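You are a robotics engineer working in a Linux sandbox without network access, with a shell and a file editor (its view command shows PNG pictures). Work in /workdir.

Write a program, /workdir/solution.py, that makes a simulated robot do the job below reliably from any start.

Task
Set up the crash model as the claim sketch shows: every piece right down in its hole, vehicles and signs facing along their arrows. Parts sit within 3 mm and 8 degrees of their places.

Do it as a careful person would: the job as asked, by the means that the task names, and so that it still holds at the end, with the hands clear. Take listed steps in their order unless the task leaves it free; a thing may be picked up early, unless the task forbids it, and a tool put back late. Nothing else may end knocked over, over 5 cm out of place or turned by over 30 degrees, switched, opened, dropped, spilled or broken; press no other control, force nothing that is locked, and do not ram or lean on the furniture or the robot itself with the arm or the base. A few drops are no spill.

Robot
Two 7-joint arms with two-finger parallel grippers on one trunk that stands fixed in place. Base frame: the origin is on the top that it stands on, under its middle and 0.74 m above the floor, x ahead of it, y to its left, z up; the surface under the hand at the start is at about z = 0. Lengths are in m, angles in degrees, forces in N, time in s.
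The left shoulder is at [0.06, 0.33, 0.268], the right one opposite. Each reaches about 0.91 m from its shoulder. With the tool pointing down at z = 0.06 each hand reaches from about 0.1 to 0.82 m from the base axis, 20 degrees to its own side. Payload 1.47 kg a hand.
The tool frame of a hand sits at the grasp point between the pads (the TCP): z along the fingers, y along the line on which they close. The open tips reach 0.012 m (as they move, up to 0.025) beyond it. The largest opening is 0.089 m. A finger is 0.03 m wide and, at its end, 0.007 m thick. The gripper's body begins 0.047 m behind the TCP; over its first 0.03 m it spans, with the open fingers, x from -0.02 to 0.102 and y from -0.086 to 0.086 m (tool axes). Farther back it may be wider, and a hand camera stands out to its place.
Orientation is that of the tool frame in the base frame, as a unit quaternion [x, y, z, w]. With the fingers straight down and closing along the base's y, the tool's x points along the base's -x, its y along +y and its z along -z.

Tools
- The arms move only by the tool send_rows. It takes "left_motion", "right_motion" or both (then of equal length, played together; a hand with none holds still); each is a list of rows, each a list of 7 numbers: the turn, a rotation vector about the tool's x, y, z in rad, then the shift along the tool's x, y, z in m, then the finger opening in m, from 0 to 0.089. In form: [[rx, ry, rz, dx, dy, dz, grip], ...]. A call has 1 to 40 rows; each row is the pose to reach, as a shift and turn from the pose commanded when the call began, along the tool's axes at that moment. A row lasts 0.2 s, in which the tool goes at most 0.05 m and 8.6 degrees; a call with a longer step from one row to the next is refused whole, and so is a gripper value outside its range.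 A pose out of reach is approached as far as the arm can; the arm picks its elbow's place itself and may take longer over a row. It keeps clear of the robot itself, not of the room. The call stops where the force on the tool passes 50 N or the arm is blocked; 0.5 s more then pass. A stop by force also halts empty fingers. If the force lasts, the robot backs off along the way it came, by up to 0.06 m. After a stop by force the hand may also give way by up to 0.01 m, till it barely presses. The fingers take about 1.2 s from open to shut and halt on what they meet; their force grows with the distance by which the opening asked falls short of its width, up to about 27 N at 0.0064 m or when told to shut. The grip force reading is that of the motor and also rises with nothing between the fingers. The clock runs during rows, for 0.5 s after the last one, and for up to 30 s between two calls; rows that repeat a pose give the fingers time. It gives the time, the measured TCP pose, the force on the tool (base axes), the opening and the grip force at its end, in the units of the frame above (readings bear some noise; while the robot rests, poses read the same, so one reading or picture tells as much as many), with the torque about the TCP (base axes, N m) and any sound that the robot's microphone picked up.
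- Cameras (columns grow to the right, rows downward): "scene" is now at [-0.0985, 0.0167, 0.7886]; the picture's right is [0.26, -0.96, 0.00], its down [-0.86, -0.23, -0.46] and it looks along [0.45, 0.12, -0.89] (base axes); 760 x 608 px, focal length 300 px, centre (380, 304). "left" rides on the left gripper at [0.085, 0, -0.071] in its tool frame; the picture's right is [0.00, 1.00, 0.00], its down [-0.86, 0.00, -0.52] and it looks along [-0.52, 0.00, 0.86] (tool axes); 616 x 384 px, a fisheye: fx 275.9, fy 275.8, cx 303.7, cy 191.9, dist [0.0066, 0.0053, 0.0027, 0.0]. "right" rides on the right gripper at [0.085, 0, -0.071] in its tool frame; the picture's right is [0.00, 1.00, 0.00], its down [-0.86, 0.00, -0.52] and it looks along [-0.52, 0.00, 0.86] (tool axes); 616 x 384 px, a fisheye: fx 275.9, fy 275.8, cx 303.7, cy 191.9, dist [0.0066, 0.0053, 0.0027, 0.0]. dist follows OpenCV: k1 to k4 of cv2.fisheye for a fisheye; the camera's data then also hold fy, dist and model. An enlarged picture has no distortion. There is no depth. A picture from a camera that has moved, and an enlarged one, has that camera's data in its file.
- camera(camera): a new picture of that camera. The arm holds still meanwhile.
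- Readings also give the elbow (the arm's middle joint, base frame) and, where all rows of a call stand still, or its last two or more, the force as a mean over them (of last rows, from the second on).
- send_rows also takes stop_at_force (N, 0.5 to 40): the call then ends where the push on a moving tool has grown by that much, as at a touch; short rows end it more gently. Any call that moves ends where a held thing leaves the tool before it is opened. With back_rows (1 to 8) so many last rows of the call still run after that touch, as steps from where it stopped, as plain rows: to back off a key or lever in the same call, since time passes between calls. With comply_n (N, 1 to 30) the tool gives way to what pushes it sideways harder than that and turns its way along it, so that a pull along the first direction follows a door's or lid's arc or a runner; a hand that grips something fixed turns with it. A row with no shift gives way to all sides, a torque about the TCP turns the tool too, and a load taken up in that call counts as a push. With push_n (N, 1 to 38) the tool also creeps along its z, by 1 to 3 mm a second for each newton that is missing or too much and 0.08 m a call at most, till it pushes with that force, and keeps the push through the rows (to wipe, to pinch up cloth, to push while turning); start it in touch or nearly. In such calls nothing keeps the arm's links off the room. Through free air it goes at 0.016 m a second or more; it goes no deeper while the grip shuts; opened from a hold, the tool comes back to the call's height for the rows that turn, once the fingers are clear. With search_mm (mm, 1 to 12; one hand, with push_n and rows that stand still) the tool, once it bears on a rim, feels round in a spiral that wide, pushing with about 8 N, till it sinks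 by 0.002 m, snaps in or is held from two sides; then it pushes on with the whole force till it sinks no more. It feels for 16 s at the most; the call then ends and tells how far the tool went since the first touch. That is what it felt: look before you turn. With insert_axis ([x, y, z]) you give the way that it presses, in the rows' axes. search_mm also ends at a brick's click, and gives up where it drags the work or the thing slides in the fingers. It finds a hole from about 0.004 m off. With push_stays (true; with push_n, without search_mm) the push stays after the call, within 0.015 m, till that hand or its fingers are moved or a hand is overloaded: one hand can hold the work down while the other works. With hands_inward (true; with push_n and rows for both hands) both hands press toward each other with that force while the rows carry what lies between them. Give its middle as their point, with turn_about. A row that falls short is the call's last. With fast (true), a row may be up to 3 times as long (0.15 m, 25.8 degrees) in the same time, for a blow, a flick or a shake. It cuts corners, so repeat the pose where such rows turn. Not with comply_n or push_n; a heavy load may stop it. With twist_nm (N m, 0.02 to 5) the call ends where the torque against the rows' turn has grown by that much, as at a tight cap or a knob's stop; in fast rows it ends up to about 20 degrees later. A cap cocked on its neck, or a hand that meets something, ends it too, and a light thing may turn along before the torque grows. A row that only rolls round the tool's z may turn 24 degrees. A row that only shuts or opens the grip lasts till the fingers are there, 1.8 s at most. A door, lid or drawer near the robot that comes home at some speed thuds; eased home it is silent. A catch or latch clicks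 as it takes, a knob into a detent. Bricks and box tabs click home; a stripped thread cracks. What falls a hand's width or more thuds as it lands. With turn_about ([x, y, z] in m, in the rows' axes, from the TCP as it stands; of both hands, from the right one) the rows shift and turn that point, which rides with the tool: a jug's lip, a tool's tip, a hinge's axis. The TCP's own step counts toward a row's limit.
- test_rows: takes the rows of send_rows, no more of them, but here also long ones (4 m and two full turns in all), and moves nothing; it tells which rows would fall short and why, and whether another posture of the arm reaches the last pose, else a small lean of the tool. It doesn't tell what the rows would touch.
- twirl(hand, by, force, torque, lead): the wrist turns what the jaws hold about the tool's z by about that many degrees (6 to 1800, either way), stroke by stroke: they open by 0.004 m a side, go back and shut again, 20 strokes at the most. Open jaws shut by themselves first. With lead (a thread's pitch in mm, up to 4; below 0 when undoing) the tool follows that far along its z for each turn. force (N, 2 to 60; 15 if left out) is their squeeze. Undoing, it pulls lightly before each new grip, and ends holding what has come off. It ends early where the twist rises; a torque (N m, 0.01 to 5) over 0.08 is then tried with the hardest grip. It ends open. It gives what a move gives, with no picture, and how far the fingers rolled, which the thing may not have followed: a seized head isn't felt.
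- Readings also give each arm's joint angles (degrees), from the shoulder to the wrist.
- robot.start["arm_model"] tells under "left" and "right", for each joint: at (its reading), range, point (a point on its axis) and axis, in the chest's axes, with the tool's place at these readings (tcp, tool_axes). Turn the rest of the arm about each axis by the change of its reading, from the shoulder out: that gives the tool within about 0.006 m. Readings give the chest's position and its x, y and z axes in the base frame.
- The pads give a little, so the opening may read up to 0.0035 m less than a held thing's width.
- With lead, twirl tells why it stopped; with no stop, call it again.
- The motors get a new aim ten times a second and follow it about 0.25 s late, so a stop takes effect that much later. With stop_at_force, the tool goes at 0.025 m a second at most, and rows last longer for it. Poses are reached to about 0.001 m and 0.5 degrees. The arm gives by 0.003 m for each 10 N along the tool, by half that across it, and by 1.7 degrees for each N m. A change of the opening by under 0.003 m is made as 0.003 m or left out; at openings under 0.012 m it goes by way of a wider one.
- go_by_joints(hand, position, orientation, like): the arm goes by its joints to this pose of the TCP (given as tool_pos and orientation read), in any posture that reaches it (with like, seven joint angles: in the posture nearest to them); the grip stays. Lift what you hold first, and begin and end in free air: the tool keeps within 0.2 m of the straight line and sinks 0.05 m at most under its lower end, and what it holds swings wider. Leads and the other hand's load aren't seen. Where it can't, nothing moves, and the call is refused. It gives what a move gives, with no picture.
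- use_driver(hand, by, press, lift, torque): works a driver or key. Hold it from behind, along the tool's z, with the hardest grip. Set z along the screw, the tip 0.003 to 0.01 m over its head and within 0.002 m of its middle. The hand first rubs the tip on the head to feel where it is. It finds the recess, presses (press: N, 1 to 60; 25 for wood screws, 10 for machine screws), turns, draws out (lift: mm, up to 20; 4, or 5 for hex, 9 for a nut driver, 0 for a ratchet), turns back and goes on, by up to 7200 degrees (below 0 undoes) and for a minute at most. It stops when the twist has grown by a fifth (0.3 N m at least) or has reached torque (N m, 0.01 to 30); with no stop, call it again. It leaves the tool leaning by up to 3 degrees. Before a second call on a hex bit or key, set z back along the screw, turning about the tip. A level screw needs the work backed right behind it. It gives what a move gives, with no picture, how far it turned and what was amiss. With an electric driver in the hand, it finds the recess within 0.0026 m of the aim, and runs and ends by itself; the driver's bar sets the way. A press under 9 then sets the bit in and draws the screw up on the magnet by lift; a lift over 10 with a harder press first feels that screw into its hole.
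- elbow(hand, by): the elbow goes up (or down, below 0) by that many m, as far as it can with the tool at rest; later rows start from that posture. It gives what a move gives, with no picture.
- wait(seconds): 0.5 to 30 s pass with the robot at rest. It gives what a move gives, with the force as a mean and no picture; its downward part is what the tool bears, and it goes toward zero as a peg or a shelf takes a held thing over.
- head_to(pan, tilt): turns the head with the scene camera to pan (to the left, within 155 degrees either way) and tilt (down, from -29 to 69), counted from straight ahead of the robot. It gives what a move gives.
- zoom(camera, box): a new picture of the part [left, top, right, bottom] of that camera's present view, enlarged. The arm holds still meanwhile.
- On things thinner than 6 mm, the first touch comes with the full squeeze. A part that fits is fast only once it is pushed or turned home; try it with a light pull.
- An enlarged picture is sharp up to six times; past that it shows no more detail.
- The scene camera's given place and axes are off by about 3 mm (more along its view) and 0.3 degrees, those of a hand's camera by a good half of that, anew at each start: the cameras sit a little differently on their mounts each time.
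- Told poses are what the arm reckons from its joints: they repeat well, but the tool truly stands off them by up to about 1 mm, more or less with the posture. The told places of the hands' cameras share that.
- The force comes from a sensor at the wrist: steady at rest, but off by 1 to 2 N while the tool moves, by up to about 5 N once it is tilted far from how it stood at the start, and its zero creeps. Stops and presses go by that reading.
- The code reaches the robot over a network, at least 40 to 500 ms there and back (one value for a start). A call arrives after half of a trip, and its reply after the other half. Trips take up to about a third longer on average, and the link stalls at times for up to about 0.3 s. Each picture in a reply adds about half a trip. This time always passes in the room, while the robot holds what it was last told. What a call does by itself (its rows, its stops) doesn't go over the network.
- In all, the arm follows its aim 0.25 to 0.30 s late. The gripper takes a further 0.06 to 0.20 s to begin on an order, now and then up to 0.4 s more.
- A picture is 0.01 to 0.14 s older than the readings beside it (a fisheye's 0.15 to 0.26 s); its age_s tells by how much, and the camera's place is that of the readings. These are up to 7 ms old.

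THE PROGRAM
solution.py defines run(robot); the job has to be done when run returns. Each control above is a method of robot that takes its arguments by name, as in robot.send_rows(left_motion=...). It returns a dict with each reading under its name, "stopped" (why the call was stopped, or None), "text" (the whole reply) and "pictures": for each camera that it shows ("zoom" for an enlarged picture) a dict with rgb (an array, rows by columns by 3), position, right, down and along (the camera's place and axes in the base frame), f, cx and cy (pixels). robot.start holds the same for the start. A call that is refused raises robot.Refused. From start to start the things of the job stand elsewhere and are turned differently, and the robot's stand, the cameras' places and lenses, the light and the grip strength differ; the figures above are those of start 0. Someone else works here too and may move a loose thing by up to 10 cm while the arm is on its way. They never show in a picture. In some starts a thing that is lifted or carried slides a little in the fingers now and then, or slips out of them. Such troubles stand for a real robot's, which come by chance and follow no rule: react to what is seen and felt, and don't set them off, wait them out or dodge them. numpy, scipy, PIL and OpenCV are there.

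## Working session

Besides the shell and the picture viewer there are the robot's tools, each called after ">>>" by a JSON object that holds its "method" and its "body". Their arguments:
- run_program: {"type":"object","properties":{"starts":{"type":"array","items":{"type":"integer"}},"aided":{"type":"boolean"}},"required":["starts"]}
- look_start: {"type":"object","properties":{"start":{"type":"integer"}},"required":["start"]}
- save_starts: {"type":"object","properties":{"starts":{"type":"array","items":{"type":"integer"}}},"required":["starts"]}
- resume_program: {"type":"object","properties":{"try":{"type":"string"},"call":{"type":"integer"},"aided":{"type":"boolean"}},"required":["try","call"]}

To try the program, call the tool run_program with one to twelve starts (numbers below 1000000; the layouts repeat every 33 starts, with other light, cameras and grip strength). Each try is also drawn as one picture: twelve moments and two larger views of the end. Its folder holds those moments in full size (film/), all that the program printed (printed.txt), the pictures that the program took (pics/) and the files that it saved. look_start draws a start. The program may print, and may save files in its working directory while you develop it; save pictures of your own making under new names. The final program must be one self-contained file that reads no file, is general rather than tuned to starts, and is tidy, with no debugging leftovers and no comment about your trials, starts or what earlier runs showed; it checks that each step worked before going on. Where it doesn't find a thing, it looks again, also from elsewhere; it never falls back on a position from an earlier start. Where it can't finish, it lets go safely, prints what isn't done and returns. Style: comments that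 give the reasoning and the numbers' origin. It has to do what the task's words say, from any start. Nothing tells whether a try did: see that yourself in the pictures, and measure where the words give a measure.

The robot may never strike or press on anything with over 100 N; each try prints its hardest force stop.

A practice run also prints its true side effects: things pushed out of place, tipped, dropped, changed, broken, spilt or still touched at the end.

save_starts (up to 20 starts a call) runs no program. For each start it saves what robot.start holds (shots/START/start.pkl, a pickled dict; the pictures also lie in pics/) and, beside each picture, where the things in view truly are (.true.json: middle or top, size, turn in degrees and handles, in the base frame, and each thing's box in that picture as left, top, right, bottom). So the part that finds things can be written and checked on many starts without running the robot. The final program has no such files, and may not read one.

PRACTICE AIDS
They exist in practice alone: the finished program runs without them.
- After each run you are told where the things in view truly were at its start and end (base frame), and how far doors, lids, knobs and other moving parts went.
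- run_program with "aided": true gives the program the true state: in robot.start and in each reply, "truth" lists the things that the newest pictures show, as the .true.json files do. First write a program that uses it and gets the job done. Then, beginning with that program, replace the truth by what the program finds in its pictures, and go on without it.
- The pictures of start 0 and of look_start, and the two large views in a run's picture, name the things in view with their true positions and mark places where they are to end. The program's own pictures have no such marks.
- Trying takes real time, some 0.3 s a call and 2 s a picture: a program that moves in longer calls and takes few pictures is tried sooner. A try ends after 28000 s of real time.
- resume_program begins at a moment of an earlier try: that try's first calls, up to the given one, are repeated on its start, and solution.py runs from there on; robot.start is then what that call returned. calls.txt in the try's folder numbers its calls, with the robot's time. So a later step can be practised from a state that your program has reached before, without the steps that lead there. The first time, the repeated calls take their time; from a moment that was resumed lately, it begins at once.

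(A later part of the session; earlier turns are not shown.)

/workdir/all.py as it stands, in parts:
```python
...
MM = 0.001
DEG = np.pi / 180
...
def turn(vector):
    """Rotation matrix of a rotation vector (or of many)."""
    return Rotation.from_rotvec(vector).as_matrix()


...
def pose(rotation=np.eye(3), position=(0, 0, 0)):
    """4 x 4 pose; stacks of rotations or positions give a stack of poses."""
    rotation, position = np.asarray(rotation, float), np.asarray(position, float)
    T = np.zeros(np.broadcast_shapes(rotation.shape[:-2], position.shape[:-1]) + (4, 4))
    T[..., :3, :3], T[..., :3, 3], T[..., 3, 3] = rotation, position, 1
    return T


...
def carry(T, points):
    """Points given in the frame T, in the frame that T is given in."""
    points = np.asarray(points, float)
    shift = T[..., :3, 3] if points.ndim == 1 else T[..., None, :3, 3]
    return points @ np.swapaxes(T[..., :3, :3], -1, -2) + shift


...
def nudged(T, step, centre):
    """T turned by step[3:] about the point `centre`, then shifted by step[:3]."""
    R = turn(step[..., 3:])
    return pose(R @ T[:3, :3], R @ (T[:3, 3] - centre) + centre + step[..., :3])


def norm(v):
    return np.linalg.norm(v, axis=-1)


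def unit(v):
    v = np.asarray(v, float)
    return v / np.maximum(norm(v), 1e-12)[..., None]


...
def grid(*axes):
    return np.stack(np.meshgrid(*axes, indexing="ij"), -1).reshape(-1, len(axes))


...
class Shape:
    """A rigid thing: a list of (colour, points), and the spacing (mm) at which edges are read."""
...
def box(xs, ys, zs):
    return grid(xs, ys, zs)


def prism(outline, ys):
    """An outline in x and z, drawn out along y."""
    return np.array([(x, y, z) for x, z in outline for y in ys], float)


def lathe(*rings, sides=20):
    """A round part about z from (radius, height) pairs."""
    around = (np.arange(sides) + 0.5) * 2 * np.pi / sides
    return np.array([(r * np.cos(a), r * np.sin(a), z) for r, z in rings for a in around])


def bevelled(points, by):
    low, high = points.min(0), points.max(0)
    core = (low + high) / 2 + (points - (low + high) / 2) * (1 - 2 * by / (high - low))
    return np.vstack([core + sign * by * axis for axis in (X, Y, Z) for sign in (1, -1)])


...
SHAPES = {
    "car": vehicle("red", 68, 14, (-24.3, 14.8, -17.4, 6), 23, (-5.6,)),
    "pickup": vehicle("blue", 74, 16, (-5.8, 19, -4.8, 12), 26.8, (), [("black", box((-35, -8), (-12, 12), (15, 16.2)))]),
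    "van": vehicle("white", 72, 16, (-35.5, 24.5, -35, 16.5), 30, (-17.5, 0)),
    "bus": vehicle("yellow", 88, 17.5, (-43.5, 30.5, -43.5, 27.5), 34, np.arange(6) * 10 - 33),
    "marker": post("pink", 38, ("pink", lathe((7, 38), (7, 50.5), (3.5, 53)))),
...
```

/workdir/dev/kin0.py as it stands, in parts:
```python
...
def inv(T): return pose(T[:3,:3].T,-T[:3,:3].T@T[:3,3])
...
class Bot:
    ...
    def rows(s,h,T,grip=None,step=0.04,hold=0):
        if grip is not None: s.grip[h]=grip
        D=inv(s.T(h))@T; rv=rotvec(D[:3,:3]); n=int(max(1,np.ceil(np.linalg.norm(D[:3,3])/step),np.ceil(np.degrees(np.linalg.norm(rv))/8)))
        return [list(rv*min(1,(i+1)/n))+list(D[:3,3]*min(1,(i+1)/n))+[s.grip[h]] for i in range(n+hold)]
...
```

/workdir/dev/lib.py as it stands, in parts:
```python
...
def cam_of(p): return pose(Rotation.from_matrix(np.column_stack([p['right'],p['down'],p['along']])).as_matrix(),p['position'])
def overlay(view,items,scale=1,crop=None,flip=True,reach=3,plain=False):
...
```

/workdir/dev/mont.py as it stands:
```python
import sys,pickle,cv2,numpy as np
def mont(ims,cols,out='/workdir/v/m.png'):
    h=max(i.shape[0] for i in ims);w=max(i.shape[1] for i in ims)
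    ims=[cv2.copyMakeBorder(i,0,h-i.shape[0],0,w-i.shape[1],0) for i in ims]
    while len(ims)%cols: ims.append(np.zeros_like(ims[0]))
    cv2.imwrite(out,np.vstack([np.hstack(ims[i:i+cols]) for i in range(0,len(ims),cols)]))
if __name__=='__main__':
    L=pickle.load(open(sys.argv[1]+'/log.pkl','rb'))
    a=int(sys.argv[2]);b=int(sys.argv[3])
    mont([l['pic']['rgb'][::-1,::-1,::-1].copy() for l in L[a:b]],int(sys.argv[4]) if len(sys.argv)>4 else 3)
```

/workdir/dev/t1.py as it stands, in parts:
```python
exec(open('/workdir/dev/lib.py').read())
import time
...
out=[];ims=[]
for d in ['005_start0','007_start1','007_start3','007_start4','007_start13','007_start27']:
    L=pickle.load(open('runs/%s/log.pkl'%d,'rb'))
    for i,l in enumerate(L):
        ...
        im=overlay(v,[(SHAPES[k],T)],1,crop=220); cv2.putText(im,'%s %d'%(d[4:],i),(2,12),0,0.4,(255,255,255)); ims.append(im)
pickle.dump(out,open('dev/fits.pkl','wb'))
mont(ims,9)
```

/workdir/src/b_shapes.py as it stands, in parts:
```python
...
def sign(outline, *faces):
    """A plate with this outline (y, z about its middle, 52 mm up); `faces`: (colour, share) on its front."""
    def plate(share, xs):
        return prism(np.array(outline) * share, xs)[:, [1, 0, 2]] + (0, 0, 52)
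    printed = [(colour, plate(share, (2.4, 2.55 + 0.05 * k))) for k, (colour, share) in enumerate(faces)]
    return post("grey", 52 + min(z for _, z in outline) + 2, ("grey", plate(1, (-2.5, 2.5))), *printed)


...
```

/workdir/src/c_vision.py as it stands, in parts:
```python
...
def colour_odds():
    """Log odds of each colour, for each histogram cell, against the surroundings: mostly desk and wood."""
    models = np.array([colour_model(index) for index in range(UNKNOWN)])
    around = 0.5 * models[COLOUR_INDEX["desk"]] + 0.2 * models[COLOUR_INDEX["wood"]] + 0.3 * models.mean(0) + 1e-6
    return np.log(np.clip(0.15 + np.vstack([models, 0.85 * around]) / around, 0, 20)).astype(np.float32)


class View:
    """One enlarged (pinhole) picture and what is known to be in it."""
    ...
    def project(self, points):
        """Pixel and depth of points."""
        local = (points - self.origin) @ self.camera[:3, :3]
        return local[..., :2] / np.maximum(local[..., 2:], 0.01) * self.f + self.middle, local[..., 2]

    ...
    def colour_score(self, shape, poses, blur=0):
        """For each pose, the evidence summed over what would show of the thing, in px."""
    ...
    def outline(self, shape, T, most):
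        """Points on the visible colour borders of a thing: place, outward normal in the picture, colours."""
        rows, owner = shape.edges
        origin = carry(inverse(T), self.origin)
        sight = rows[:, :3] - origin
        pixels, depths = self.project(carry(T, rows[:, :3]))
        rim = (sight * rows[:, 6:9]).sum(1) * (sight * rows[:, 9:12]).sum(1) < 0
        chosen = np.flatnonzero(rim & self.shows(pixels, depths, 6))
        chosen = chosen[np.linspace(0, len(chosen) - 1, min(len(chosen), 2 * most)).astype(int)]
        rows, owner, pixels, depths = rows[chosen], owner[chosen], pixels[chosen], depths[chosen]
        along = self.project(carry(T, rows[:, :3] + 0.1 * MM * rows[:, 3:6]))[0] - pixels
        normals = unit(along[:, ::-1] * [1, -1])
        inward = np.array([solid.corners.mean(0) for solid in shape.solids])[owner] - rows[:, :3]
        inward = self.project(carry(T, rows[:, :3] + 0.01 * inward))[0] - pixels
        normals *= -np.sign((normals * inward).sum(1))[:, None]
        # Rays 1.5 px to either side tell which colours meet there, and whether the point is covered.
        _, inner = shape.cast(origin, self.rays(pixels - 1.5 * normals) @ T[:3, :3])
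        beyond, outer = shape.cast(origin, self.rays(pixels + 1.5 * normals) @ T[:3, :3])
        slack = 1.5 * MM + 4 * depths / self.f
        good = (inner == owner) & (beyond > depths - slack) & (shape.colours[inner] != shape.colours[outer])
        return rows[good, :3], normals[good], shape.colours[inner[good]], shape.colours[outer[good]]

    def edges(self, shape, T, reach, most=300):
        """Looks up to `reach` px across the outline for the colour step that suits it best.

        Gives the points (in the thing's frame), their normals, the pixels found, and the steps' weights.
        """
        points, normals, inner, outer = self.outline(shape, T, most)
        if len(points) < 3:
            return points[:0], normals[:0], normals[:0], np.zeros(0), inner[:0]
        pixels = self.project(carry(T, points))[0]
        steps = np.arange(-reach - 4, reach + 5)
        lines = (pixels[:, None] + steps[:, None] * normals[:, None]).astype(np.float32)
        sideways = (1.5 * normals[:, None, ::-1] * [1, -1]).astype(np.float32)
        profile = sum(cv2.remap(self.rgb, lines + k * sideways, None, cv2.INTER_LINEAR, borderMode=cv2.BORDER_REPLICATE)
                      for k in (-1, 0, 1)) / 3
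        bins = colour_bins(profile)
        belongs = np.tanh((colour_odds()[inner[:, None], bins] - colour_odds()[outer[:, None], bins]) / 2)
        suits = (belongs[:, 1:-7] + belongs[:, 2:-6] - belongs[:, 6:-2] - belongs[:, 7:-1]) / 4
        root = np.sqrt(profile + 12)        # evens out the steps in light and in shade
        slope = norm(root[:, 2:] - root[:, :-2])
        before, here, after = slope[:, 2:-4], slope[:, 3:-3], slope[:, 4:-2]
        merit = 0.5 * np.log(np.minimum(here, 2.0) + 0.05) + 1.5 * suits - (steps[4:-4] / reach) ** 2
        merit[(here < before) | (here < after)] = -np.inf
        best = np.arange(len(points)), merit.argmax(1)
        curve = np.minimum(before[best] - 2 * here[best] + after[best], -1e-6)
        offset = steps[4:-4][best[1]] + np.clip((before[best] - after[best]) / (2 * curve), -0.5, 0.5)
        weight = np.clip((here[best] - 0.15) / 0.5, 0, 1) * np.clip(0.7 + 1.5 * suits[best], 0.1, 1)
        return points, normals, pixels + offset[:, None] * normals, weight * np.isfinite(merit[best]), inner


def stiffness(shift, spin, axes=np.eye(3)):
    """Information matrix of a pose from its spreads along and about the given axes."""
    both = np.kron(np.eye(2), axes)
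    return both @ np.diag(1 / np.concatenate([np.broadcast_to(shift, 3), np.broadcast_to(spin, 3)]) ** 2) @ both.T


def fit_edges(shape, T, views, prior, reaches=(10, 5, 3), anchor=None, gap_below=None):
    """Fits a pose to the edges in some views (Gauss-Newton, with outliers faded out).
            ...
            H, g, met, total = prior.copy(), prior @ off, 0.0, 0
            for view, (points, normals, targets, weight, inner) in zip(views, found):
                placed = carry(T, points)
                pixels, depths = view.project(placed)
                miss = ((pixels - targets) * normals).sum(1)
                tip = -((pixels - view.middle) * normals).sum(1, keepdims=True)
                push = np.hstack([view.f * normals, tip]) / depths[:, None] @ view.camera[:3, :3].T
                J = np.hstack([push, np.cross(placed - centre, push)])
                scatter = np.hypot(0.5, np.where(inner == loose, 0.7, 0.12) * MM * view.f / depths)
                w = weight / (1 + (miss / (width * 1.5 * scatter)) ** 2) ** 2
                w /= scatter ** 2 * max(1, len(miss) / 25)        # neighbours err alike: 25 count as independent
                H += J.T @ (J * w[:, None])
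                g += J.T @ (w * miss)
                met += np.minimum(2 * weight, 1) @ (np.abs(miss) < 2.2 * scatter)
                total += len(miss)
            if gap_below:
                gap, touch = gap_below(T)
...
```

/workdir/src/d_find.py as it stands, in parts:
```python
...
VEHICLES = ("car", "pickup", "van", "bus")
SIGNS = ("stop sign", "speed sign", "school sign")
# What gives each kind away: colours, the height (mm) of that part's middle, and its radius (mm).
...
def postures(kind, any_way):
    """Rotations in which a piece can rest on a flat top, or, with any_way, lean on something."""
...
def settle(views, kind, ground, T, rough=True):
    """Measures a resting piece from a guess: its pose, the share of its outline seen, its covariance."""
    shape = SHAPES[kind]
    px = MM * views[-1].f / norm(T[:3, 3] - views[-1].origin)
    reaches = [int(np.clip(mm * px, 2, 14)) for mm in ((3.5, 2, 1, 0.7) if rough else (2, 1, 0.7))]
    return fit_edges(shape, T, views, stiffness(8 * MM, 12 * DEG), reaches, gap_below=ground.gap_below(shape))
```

View /workdir/v/m.png

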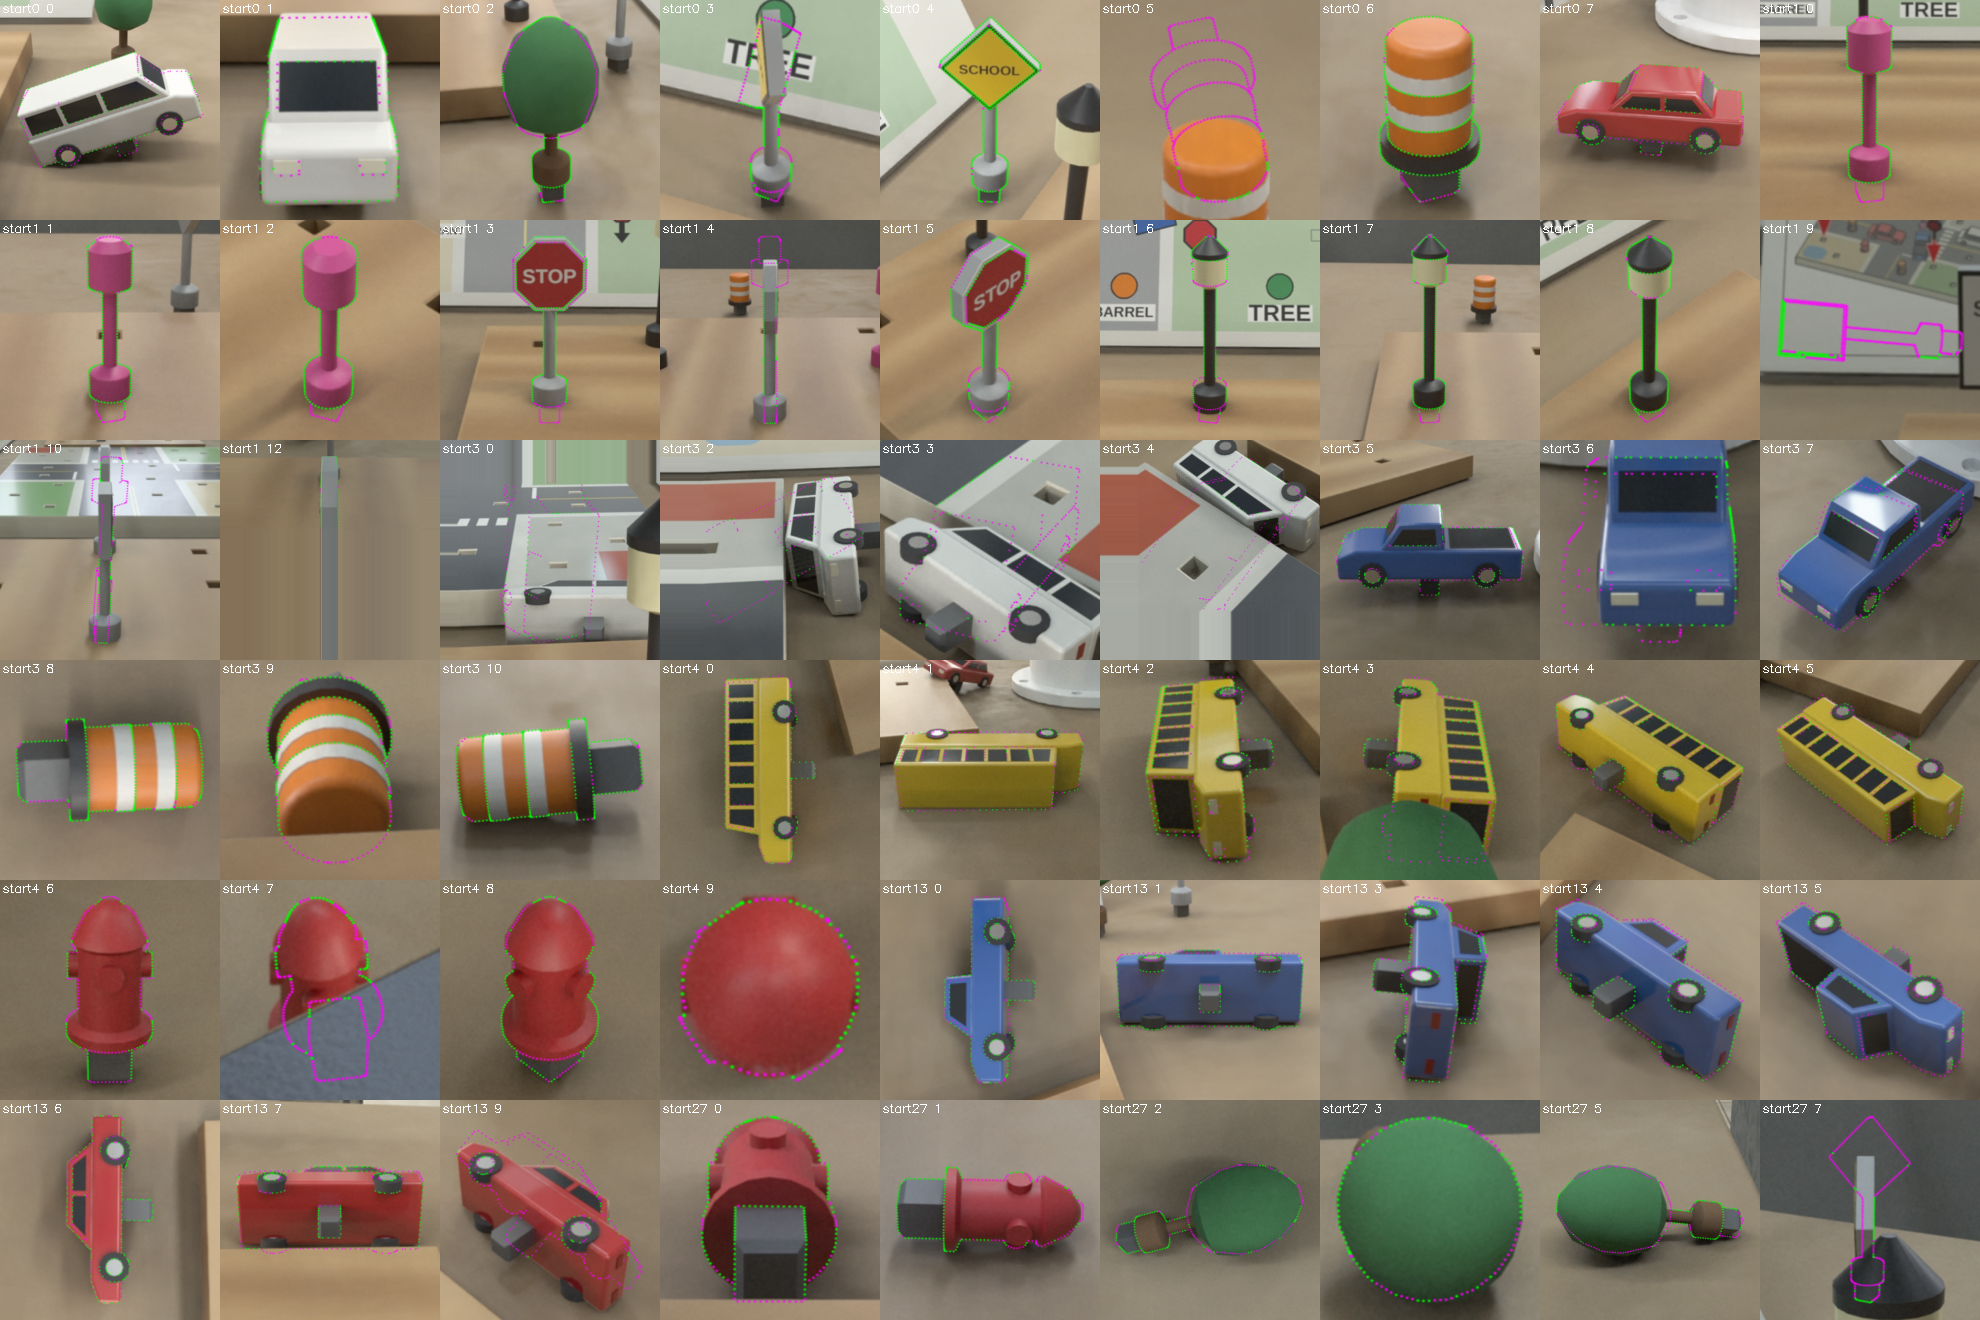

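```bash
cd /workdir && python - <<'EOF'
p='src/c_vision.py'; s=open(p).read()
s=s.replace("return rows[good, :3], normals[good], shape.colours[inner[good]], shape.colours[outer[good]]","return rows[good, :3], normals[good], inner[good], outer[good]")
s=s.replace("place, outward normal in the picture, colours.","place, outward normal in the picture, solids.")
s=s.replace("belongs = np.tanh((colour_odds()[inner[:, None], bins] - colour_odds()[outer[:, None], bins]) / 2)","odds = colour_odds()\n        belongs = np.tanh((odds[shape.colours[inner, None], bins] - odds[shape.colours[outer, None], bins]) / 2)")
s=s.replace("np.where(inner == loose,","np.where(shape.colours[inner] == loose,")
s=s.replace("their normals, the pixels found, and the steps' weights.","their normals, the pixels found, their weights and solids.")
open(p,'w').write(s)
p='src/d_find.py'; s=open(p).read()
s=s.replace("np.clip(mm * px, 2, 14)","np.clip(mm * px, 2, 24)")
open(p,'w').write(s)
EOF
cat > dev/cal.py <<'EOF'
exec(open('/workdir/dev/lib.py').read())
from scipy.optimize import least_squares
def wheel_parts(L,p):
    parts=[]
    for x,side in product((-p['ax'],p['ax']),(1,-1)):
        for shade,radius,ys in (("black",p['wr'],(p['wi'],p['wo'])),("grey",p['hr'],(14,p['ho']))):
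            parts.append((shade,lathe((radius,side*ys[0]),(radius,side*ys[1]),sides=14)[:,[0,2,1]]+(x,0,p['wz'])))
    return parts
def veh(colour,L,n):
    def f(p):
        end=p['end']; waist=p['waist']; roof=p['roof']
        body=[(-end,p['floor']),(end,p['floor']),(end,p['nose']),(p['hood'],waist),(-end,waist)]
        house=[(p['rear'],waist),(p['front'],waist),(p['rfront'],roof),(p['rrear'],roof)]
        parts=[('peg',np.vstack([box((-p['pw'],p['pw']),(-p['pw'],p['pw']),(-8,3)),box((-3.2,3.2),(-3.2,3.2),(-9,))])),(colour,bevelled(prism(body,(-14,14)),p['bev'])),(colour,bevelled(prism(house,(-p['cw'],p['cw'])),p['bev']))]
        if colour=='blue': parts.append(('black',box((p['b0'],p['b1']),(-p['bw'],p['bw']),(15,p['bz']))))
        wall=lambda z:(np.interp(z,(waist,roof),(p['rear'],p['rrear'])),np.interp(z,(waist,roof),(p['front'],p['rfront'])))
        for which,out in ((0,-0.2),(1,0.2)):
            parts.append(('black',prism([(wall(z)[which]+k*out,z) for z in (p['g0%d'%which],p['g1%d'%which]) for k in (1,-1)],(-p['gw'],p['gw']))))
        panes=[p['p%d'%i] for i in range(n)]
        sill,lintel=p['sill'],p['lintel']
        low,high=([wall(z)[0]+p['m0'],*panes,wall(z)[1]-p['m1']] for z in (sill,lintel)); w=p['pil']
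        for k in range(n+1):
            parts.append(('black',prism([(low[k]+w,sill),(low[k+1]-w,sill),(high[k+1]-w,lintel),(high[k]+w,lintel)],(-p['cw']-0.15,p['cw']+0.15))))
        parts+=wheel_parts(L,p)
        for s in (1,-1): parts.append(('cream',box((end-1,end+0.4),(s*p['l0'],s*p['l1']),(p['lz0'],p['lz1']))))
        return parts
    return f
def vp(L,waist,cab,roof,panes,**k):
    p=dict(end=L/2,floor=3,waist=waist,roof=roof,nose=waist-3,hood=L/2-7.5,rear=cab[0],front=cab[1],rrear=cab[2],rfront=cab[3],pw=4,bev=0.6,cw=13,gw=11,g00=waist+1.5,g01=waist+1.5,g10=roof-1.5,g11=roof-1.5,sill=waist+2,lintel=roof-2,m0=1,m1=1,pil=0.7,ax=0.31*L,wr=5.5,wz=5.5,wi=10,wo=14.2,hr=3.2,ho=14.4,l0=6.2,l1=11.4,lz0=waist-7,lz1=waist-4,**k)
    p.update({'p%d'%i:v for i,v in enumerate(panes)}); return p
def pg(p): return ('peg',np.vstack([box((-p['pw'],p['pw']),(-p['pw'],p['pw']),(p['pc'],0)),box((-p['pt'],p['pt']),(-p['pt'],p['pt']),(-9,))]))
PG=dict(pw=4,pc=-8,pt=3.2); FT=dict(fr=7,fh=8,fc=10,pr=2.4)
def pst(c,p,h): return [(c,lathe((p['fr'],0),(p['fr'],p['fh']),(p['pr'],p['fc']))),(c,lathe((p['pr'],p['fc']-.1),(p['pr'],h)))]
def sg(outl,faces,h,seated=True):
    def f(p):
        o=outl(p); pl=lambda o,xs:prism(o,xs)[:,[1,0,2]]+(0,0,p['cz'])
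        return ([] if seated else [pg(p)])+pst('grey',p,h)+[('grey',pl(o,(-p['t'],p['t'])))]+[(c,pl(o*p['s%d'%k],(2,p['t']+.05+.05*k))) for k,c in enumerate(faces)]
    return f
def hyd(p):
    nz=lathe((p['nr'],-p['nl']),(p['nr'],p['nl']),sides=12)
    return [pg(p),('red',lathe((p['r0'],0),(p['r0'],p['z0']),(p['r1'],p['z1']))),('red',lathe((p['r1'],2.5),(p['r1'],17.9))),('red',lathe((p['r1'],p['z2']),(p['r3'],p['z3']),(p['r4'],p['z4']),(p['r5'],26))),('red',nz[:,[2,0,1]]+(0,0,p['nz'])),('red',nz[:,[0,2,1]]+(0,0,p['nz']))]
M={'car':(veh('red',68,1),vp(68,14,(-24.3,14.8,-17.4,6),23,[-5.6])),
'pickup':(veh('blue',74,0),vp(74,16,(-5.8,19,-4.8,12),26.8,[],b0=-35,b1=-8,bw=12,bz=16.2)),
'van':(veh('white',72,2),vp(72,16,(-35.5,24.5,-35,16.5),30,[-17.5,0])),
'bus':(veh('yellow',88,6),vp(88,17.5,(-43.5,30.5,-43.5,27.5),34,np.arange(6)*10-33.)),
'marker':(lambda p:pst('pink',p,39)+[('pink',lathe((p['pr'],p['z0']),(p['r'],p['z1']),(p['r'],p['z2']),(p['r3'],53)))],dict(FT,z0=37.5,r=7,z1=38,z2=50.5,r3=3.5)),
'lamp':(lambda p:pst('black',p,p['z0'])+[('cream',lathe((p['r0'],p['z0']),(p['r1'],p['z1']))),('black',lathe((p['r2'],p['z1']),(p['r2'],p['z2']),(p['r3'],72)))],dict(FT,z0=55,r0=6.5,r1=6.5,z1=65,r2=7,z2=66.5,r3=1.5)),
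'hydrant':(hyd,dict(PG,r0=8,z0=2,r1=5.7,z1=3,z2=17.4,r3=6.8,z3=18,r4=4.5,z4=23,r5=1.5,nr=2.4,nl=7.5,nz=13.5)),
'barrel':(lambda p:[pg(p),('black',lathe((p['r0'],0),(p['r0'],p['z0']))),('orange',lathe((p['r1'],p['z0']),(p['r2'],p['z2']),(p['r3'],23))),('white',lathe((p['rb'],p['a']),(p['rb'],p['b']))),('white',lathe((p['rc'],p['c']),(p['rc'],p['d'])))],dict(PG,r0=9,z0=3,r1=7.5,r2=7.5,z2=21.5,r3=6.3,rb=7.7,rc=7.7,a=8,b=11.2,c=15,d=18.3)),
'stop sign':(sg(lambda p:lathe((p['r'],0),sides=8)[:,:2],['red'],41),dict(FT,r=14.6,cz=51.5,t=2.5,s0=.92)),
'speed sign':(sg(lambda p:grid((-p['w'],p['w']),(-p['h'],p['h'])),['black','white'],41),dict(FT,w=11,h=13,cz=52,t=2.5,s0=.99,s1=.92)),
'school sign':(sg(lambda p:np.array([(1,0),(0,1),(-1,0),(0,-1)])*p['r'],['black','yellow'],38,False),dict(FT,**PG,r=17,cz=52,t=2.5,s0=.97,s1=.9)),
'tree':(lambda p:[pg(p)]+pst('brown',p,22)+[('green',lathe(*[(p['c%d'%i],z) for i,z in enumerate((20,24,30,38,46,52,57,60))]))],dict(FT,**PG,**{'c%d'%i:r for i,r in enumerate((6,12,14.5,15.6,14.6,12,7.5,3))}))}
GOOD={'van':[('005_start0',[0,1],1),('007_start3',[2,3,4],None)],'tree':[('005_start0',[2],2),('007_start27',[2,3,5],2)],'school sign':[('005_start0',[3,4],4),('007_start27',[6,7],None)],'barrel':[('005_start0',[5,6],6),('007_start3',[8,9,10],8)],'car':[('005_start0',[7],7),('007_start13',[6,7,8,9],6)],
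'marker':[('007_start1',[0,1,2],2)],'stop sign':[('007_start1',[3,4,5],3)],'lamp':[('007_start1',[6,7,8],8)],'speed sign':[('007_start1',[9,10,11],None)],'pickup':[('007_start3',[5,6,7],5),('007_start13',[0,1,3,4,5],0)],'bus':[('007_start4',[0,1,2,4,5],0)],'hydrant':[('007_start4',[6,8],6),('007_start27',[0,1],1)]}
fits={(f['run'],f['i']):f['T'] for f in pickle.load(open('dev/fits.pkl','rb'))}
def sd(v,pts,q):
    h=cv2.convexHull(v.project(pts)[0].astype(np.float32),returnPoints=False)[:,0]; P=v.project(pts[h])[0]
    e=np.roll(P,-1,0)-P; k=norm(e)>1e-3; P=P[k]; n=unit(e[k][:,::-1]*[1,-1]); n*=np.sign(((P-P.mean(0))*n).sum(1))[:,None]
    return (q@n.T-(P*n).sum(1)).max(1)
ims=[]
for kind in sys.argv[1:]:
    build,p0=M[kind]; keys=list(p0); x0=np.array([p0[k] for k in keys],float); x=x0.copy(); V=[]
    shape=Shape(build(p0),0.7)
    for run,idx,best in GOOD[kind]:
        L=pickle.load(open('runs/%s/log.pkl'%run,'rb')); vs=[View(L[i]['pic'],cam_of(L[i]['pic'])) for i in idx]
        if best is None:
            t=L[idx[0]]['thing']; c=np.array(t['centre'])
            if kind=='van': Rs=postures(kind,False); Ts=pose(Rs,c-Rs@shape.centre)
            else: Rs=turn(Z*np.arange(0,360,5)[:,None]*DEG); Ts=pose(Rs,c-Rs@SHAPES[kind].centre)
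            sc=sum(v.colour_score(shape,Ts,4) for v in vs); T=Ts[np.argmax(sc)]
        else: T=fits[run,best]
        T,q,_=fit_edges(shape,T,vs,stiffness(5*MM,10*DEG),(24,20,14,10))
        for v in vs:
            Tv,q,_=fit_edges(shape,T,[v],stiffness(2*MM,1*DEG),(24,16,10,6)); V.append([v,Tv,T])
    for it in range(3):
        shape=Shape(build(dict(zip(keys,x))),0.7); data=[]
        for v,T,_ in V:
            pts,n,tg,w,own=v.edges(shape,T,6 if it<2 else 4,500); k=w>0.4; data.append((tg[k],own[k],v.f/norm(T[:3,3]-v.origin)*MM))
        def resv(parts,j,st):
            v,T,Ta=V[j]; tg,own,px=data[j]; T=nudged(T,st*[MM,MM,MM,DEG,DEG,DEG],T[:3,3]); r=np.zeros(len(tg))
            for s in np.unique(own): r[own==s]=sd(v,carry(T,np.asarray(parts[s][1])*MM),tg[own==s])/px
            return np.concatenate([r/0.15,(T[:3,3]-Ta[:3,3])/MM/2*3])
        st=np.zeros((len(V),6))
        for gn in range(4):
            parts=build(dict(zip(keys,x))); r=[resv(parts,j,st[j]) for j in range(len(V))]; off=np.cumsum([0]+[len(a) for a in r]); R_=np.concatenate(r)
            J=np.zeros((len(R_),len(x)+6*len(V)))
            for i in range(len(x)):
                d=0.02 if abs(x0[i])>1.01 or keys[i][0]!='s' else 0.002; y=x.copy(); y[i]+=d; pp=build(dict(zip(keys,y)))
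                J[:,i]=(np.concatenate([resv(pp,j,st[j]) for j in range(len(V))])-R_)/d
            for j in range(len(V)):
                for a in range(6): J[off[j]:off[j+1],len(x)+6*j+a]=(resv(parts,j,st[j]+0.02*np.eye(6)[a])-r[j])/0.02
            w=1/(1+(R_/1.5)**2)**1.5
            for j in range(len(V)): w[off[j+1]-3:off[j+1]]=1
            pr=np.concatenate([[9/(0.05 if k in('s0','s1') else 0.1 if k in ('end','roof') else 1)**2 for k in keys],np.tile([0,0,0,1,1,1],len(V))])
            H=J.T@(J*w[:,None])+np.diag(pr); g=J.T@(w*R_)+pr*np.concatenate([x-x0,st.ravel()]); d=-np.linalg.solve(H,g)
            x+=d[:len(x)]; st+=d[len(x):].reshape(-1,6)
        for j in range(len(V)): V[j][1]=nudged(V[j][1],st[j]*[MM,MM,MM,DEG,DEG,DEG],V[j][1][:3,3])
    sdv=np.sqrt(np.diag(np.linalg.inv(H)))*3
    print(kind,'mad %.3f'%(np.median(np.abs(R_))*.15),' '.join('%s=%.2f%s'%(k,a,'?' if s>0.2 else '') for k,a,s in zip(keys,x,sdv)))
    shape=Shape(build(dict(zip(keys,x))),0.9)
    for v,T,_ in V: ims.append(overlay(v,[(shape,T)],1,crop=260))
mont(ims,7)
EOF
python dev/cal.py car pickup van bus
```

```text
car mad 0.080 end=34.07 floor=3.17 waist=13.74 roof=23.01 nose=10.71? hood=26.84? rear=-23.75 front=14.34? rrear=-17.71 rfront=6.38 pw=4.10 bev=1.40 cw=12.72 gw=10.04? g00=15.50? g01=15.50? g10=20.93 g11=22.92? sill=16.25 lintel=20.83 m0=1.62? m1=1.60? pil=1.11 ax=21.28 wr=5.49 wz=5.51 wi=9.88 wo=14.16 hr=3.04 ho=14.46 l0=6.07? l1=11.40? lz0=7.00? lz1=9.52? p0=-5.69
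pickup mad 0.090 end=36.99 floor=3.11 waist=15.64 roof=26.78 nose=12.09? hood=29.75? rear=-6.16 front=18.48 rrear=-5.56 rfront=12.21 pw=4.04 bev=1.60 cw=12.56 gw=10.22 g00=17.39? g01=17.50? g10=24.53 g11=24.60 sill=17.97 lintel=24.32 m0=1.66? m1=1.35? pil=1.71? ax=22.82 wr=5.40 wz=5.28 wi=9.81 wo=13.97 hr=3.03 ho=14.24 l0=5.79? l1=10.67? lz0=9.13 lz1=11.44? b0=-33.98 b1=-8.14 bw=10.39 bz=16.11
van mad 0.063 end=36.05 floor=3.21 waist=16.44 roof=29.97 nose=13.03? hood=28.53? rear=-36.18? front=25.14? rrear=-35.36? rfront=16.09? pw=4.04 bev=1.19 cw=12.80 gw=10.49 g00=17.69? g01=17.50? g10=28.44? g11=28.38 sill=19.07 lintel=27.57 m0=2.18? m1=1.43? pil=1.27 ax=22.39 wr=5.47 wz=5.43 wi=9.90 wo=14.10 hr=2.92 ho=14.46 l0=5.87 l1=11.28 lz0=9.96 lz1=12.56 p0=-17.87 p1=-0.46
bus mad 0.070 end=43.89 floor=3.07 waist=17.80 roof=33.98 nose=14.58? hood=36.97? rear=-43.98 front=30.68 rrear=-44.00 rfront=27.87 pw=3.97 bev=1.49 cw=12.38 gw=9.67 g00=18.60? g01=18.32? g10=31.59? g11=31.65 sill=20.13 lintel=31.56 m0=2.10 m1=2.08 pil=1.02 ax=27.23 wr=5.40 wz=5.40 wi=9.81 wo=13.98 hr=3.06 ho=14.19 l0=5.59? l1=10.75? lz0=10.88 lz1=13.45 p0=-33.79 p1=-23.54 p2=-13.27 p3=-3.00 p4=7.32 p5=17.64
```

View /workdir/v/m.png

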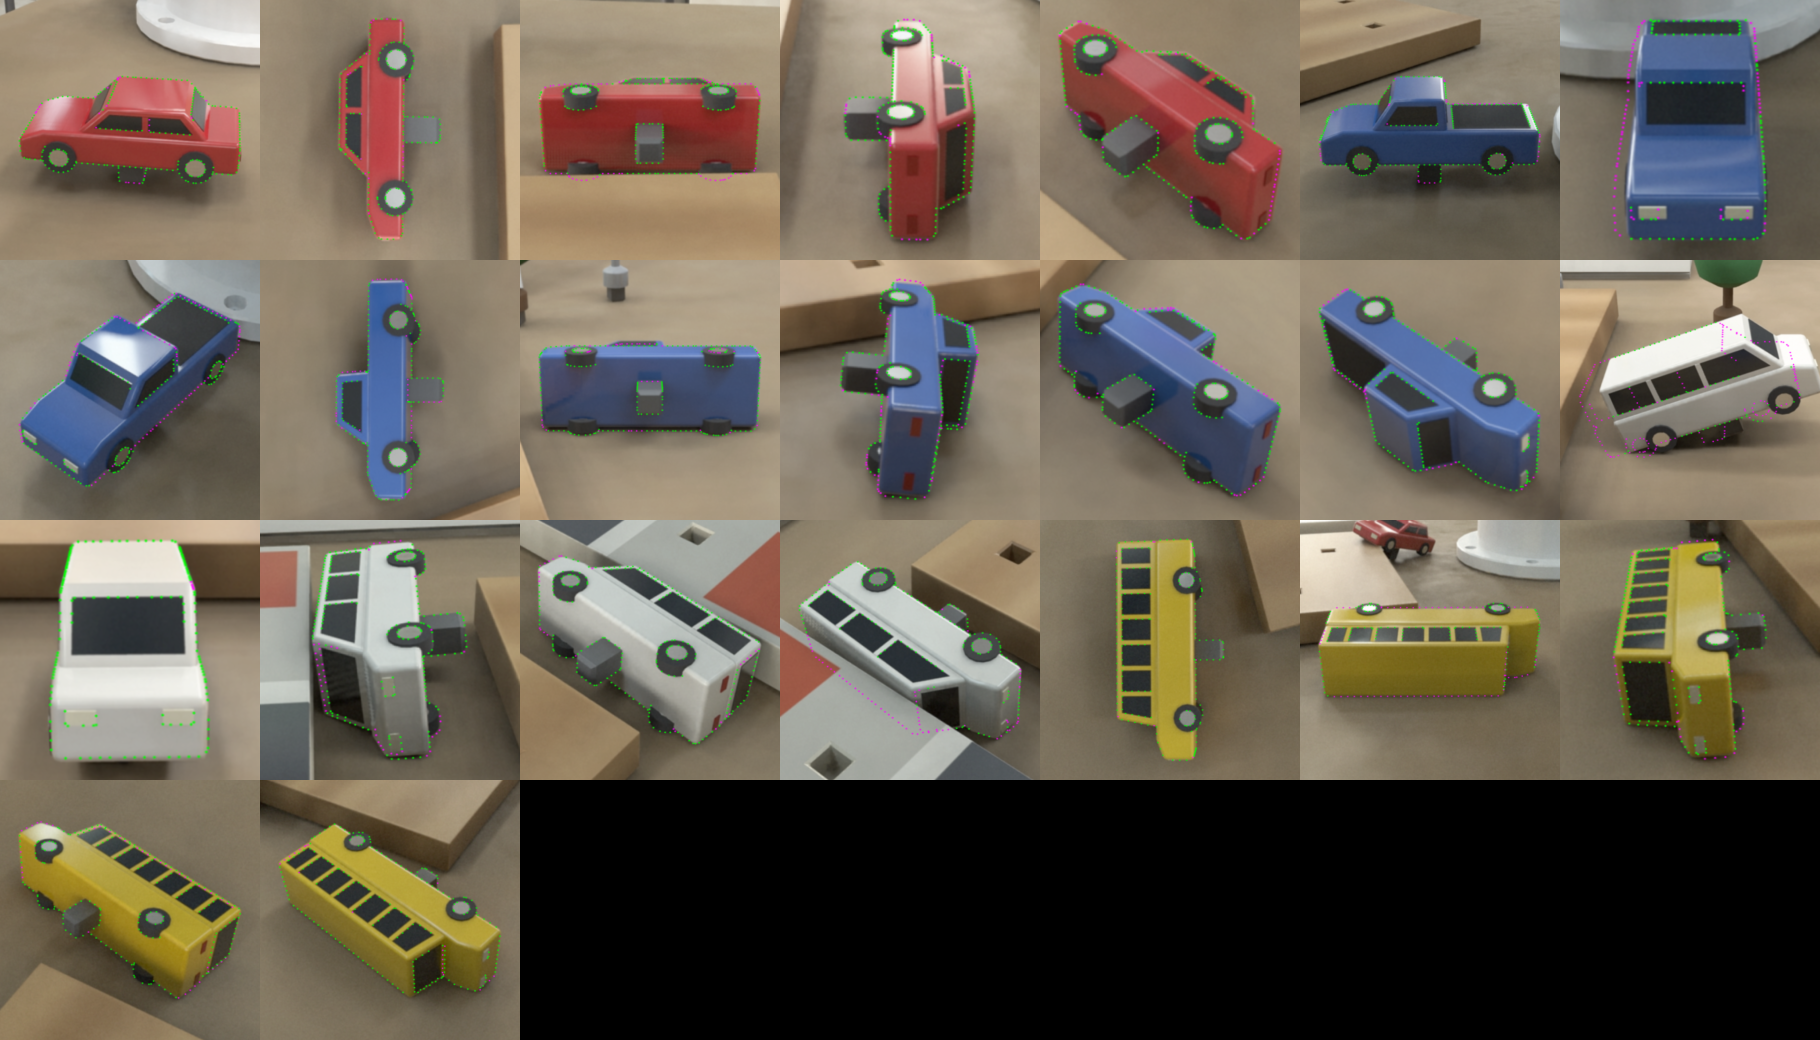

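```bash
cd /workdir && sed -i "s/prism(body,(-14,14))/prism(body,(-p['hw'],p['hw']))/; s/p=dict(end=L\/2,/p=dict(hw=13.5,end=L\/2,/; s/(14,p\['ho'\])/(13.5,p['ho'])/; s/'van':\[('005_start0',\[0,1\],1)/'van':[('005_start0',[0,1],0)/" dev/cal.py && python dev/cal.py car pickup van bus && python dev/cal.py marker lamp hydrant barrel 'stop sign' 'speed sign' 'school sign' tree
```

```text
car mad 0.051 hw=12.99 end=34.07 floor=3.19 waist=13.90 roof=22.99 nose=10.74 hood=26.99? rear=-24.06? front=14.81? rrear=-17.60 rfront=6.29 pw=4.09 bev=0.87 cw=12.21 gw=10.07? g00=15.50? g01=15.50? g10=20.90 g11=22.70? sill=16.25 lintel=20.92 m0=1.90? m1=1.79? pil=0.94 ax=21.33 wr=5.51 wz=5.54 wi=9.84 wo=13.97 hr=3.08 ho=14.27 l0=6.20? l1=11.27? lz0=7.00? lz1=10.00? p0=-5.49
pickup mad 0.074 hw=12.85 end=36.78 floor=3.06 waist=15.71 roof=26.77 nose=12.59 hood=29.82? rear=-5.77 front=18.80 rrear=-4.85 rfront=12.05 pw=4.01 bev=0.90 cw=11.98 gw=10.84 g00=17.13? g01=17.50? g10=24.74 g11=24.43 sill=17.93 lintel=24.58 m0=1.45? m1=1.31? pil=1.47? ax=22.94 wr=5.43 wz=5.35 wi=9.72 wo=13.81 hr=3.00 ho=14.05 l0=5.43 l1=10.59 lz0=8.50 lz1=11.28? b0=-34.04 b1=-8.13 bw=10.45 bz=16.12
van mad 0.039 hw=13.05 end=35.97 floor=3.03 waist=16.81 roof=29.95 nose=13.66? hood=28.79? rear=-35.84 front=25.59? rrear=-35.11 rfront=17.43 pw=3.99 bev=0.99 cw=12.12 gw=9.85 g00=17.40? g01=17.50? g10=27.61? g11=27.64 sill=19.03 lintel=27.66 m0=2.18 m1=1.75? pil=0.94 ax=22.31 wr=5.47 wz=5.43 wi=9.74 wo=13.81 hr=2.88 ho=14.19 l0=5.60 l1=10.70 lz0=9.49 lz1=12.41 p0=-17.66 p1=-0.35
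bus mad 0.049 hw=12.94 end=43.84 floor=3.06 waist=17.95 roof=33.90 nose=14.74? hood=36.82? rear=-43.96 front=30.91 rrear=-43.68 rfront=28.14 pw=3.97 bev=0.93 cw=12.00 gw=9.57 g00=19.96? g01=19.29? g10=31.85? g11=31.64 sill=20.26 lintel=31.63 m0=2.14 m1=2.24 pil=0.93 ax=27.24 wr=5.42 wz=5.48 wi=9.76 wo=13.74 hr=3.01 ho=14.07 l0=5.66? l1=10.89? lz0=10.86 lz1=13.54 p0=-33.59 p1=-23.32 p2=-13.05 p3=-2.79 p4=7.47 p5=17.74
marker mad 0.025 fr=6.89 fh=8.02 fc=10.00? pr=2.31 z0=37.50? r=6.90 z1=37.92? z2=50.02 r3=3.94?
lamp mad 0.030 fr=6.92 fh=8.07 fc=10.00? pr=2.30 z0=54.22? r0=6.60 r1=6.69 z1=64.29? r2=6.77 z2=66.07 r3=1.19?
hydrant mad 0.026 pw=4.01 pc=-7.44? pt=2.94? r0=7.89 z0=2.10? r1=5.89 z1=2.99? z2=17.69? r3=6.89 z3=18.76 r4=4.44? z4=23.73? r5=1.04? nr=2.32 nl=7.42 nz=13.89
barrel mad 0.028 pw=3.96 pc=-7.88 pt=2.78? r0=9.00 z0=3.06 r1=7.56 r2=7.50 z2=22.09? r3=6.69 rb=7.77 rc=7.76 a=8.08 b=11.16 c=15.14 d=18.20
stop sign mad 0.043 fr=6.89 fh=8.15 fc=10.00? pr=2.33 r=14.38 cz=52.14? t=2.67 s0=0.90
speed sign mad 0.058 fr=7.01 fh=8.34? fc=10.00? pr=2.38 w=10.80 h=12.66? cz=51.69? t=2.22 s0=0.99 s1=0.92
school sign mad 0.050 fr=6.91 fh=8.33 fc=10.00? pr=2.32 pw=3.98 pc=-7.62? pt=2.70? r=17.01 cz=52.27? t=2.66 s0=0.98 s1=0.90
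tree mad 0.086 fr=6.93 fh=7.91 fc=10.85? pr=2.35 pw=3.98 pc=-7.56? pt=2.76? c0=5.90? c1=11.82 c2=15.00 c3=16.19 c4=15.01 c5=12.57 c6=7.38? c7=2.69?
```

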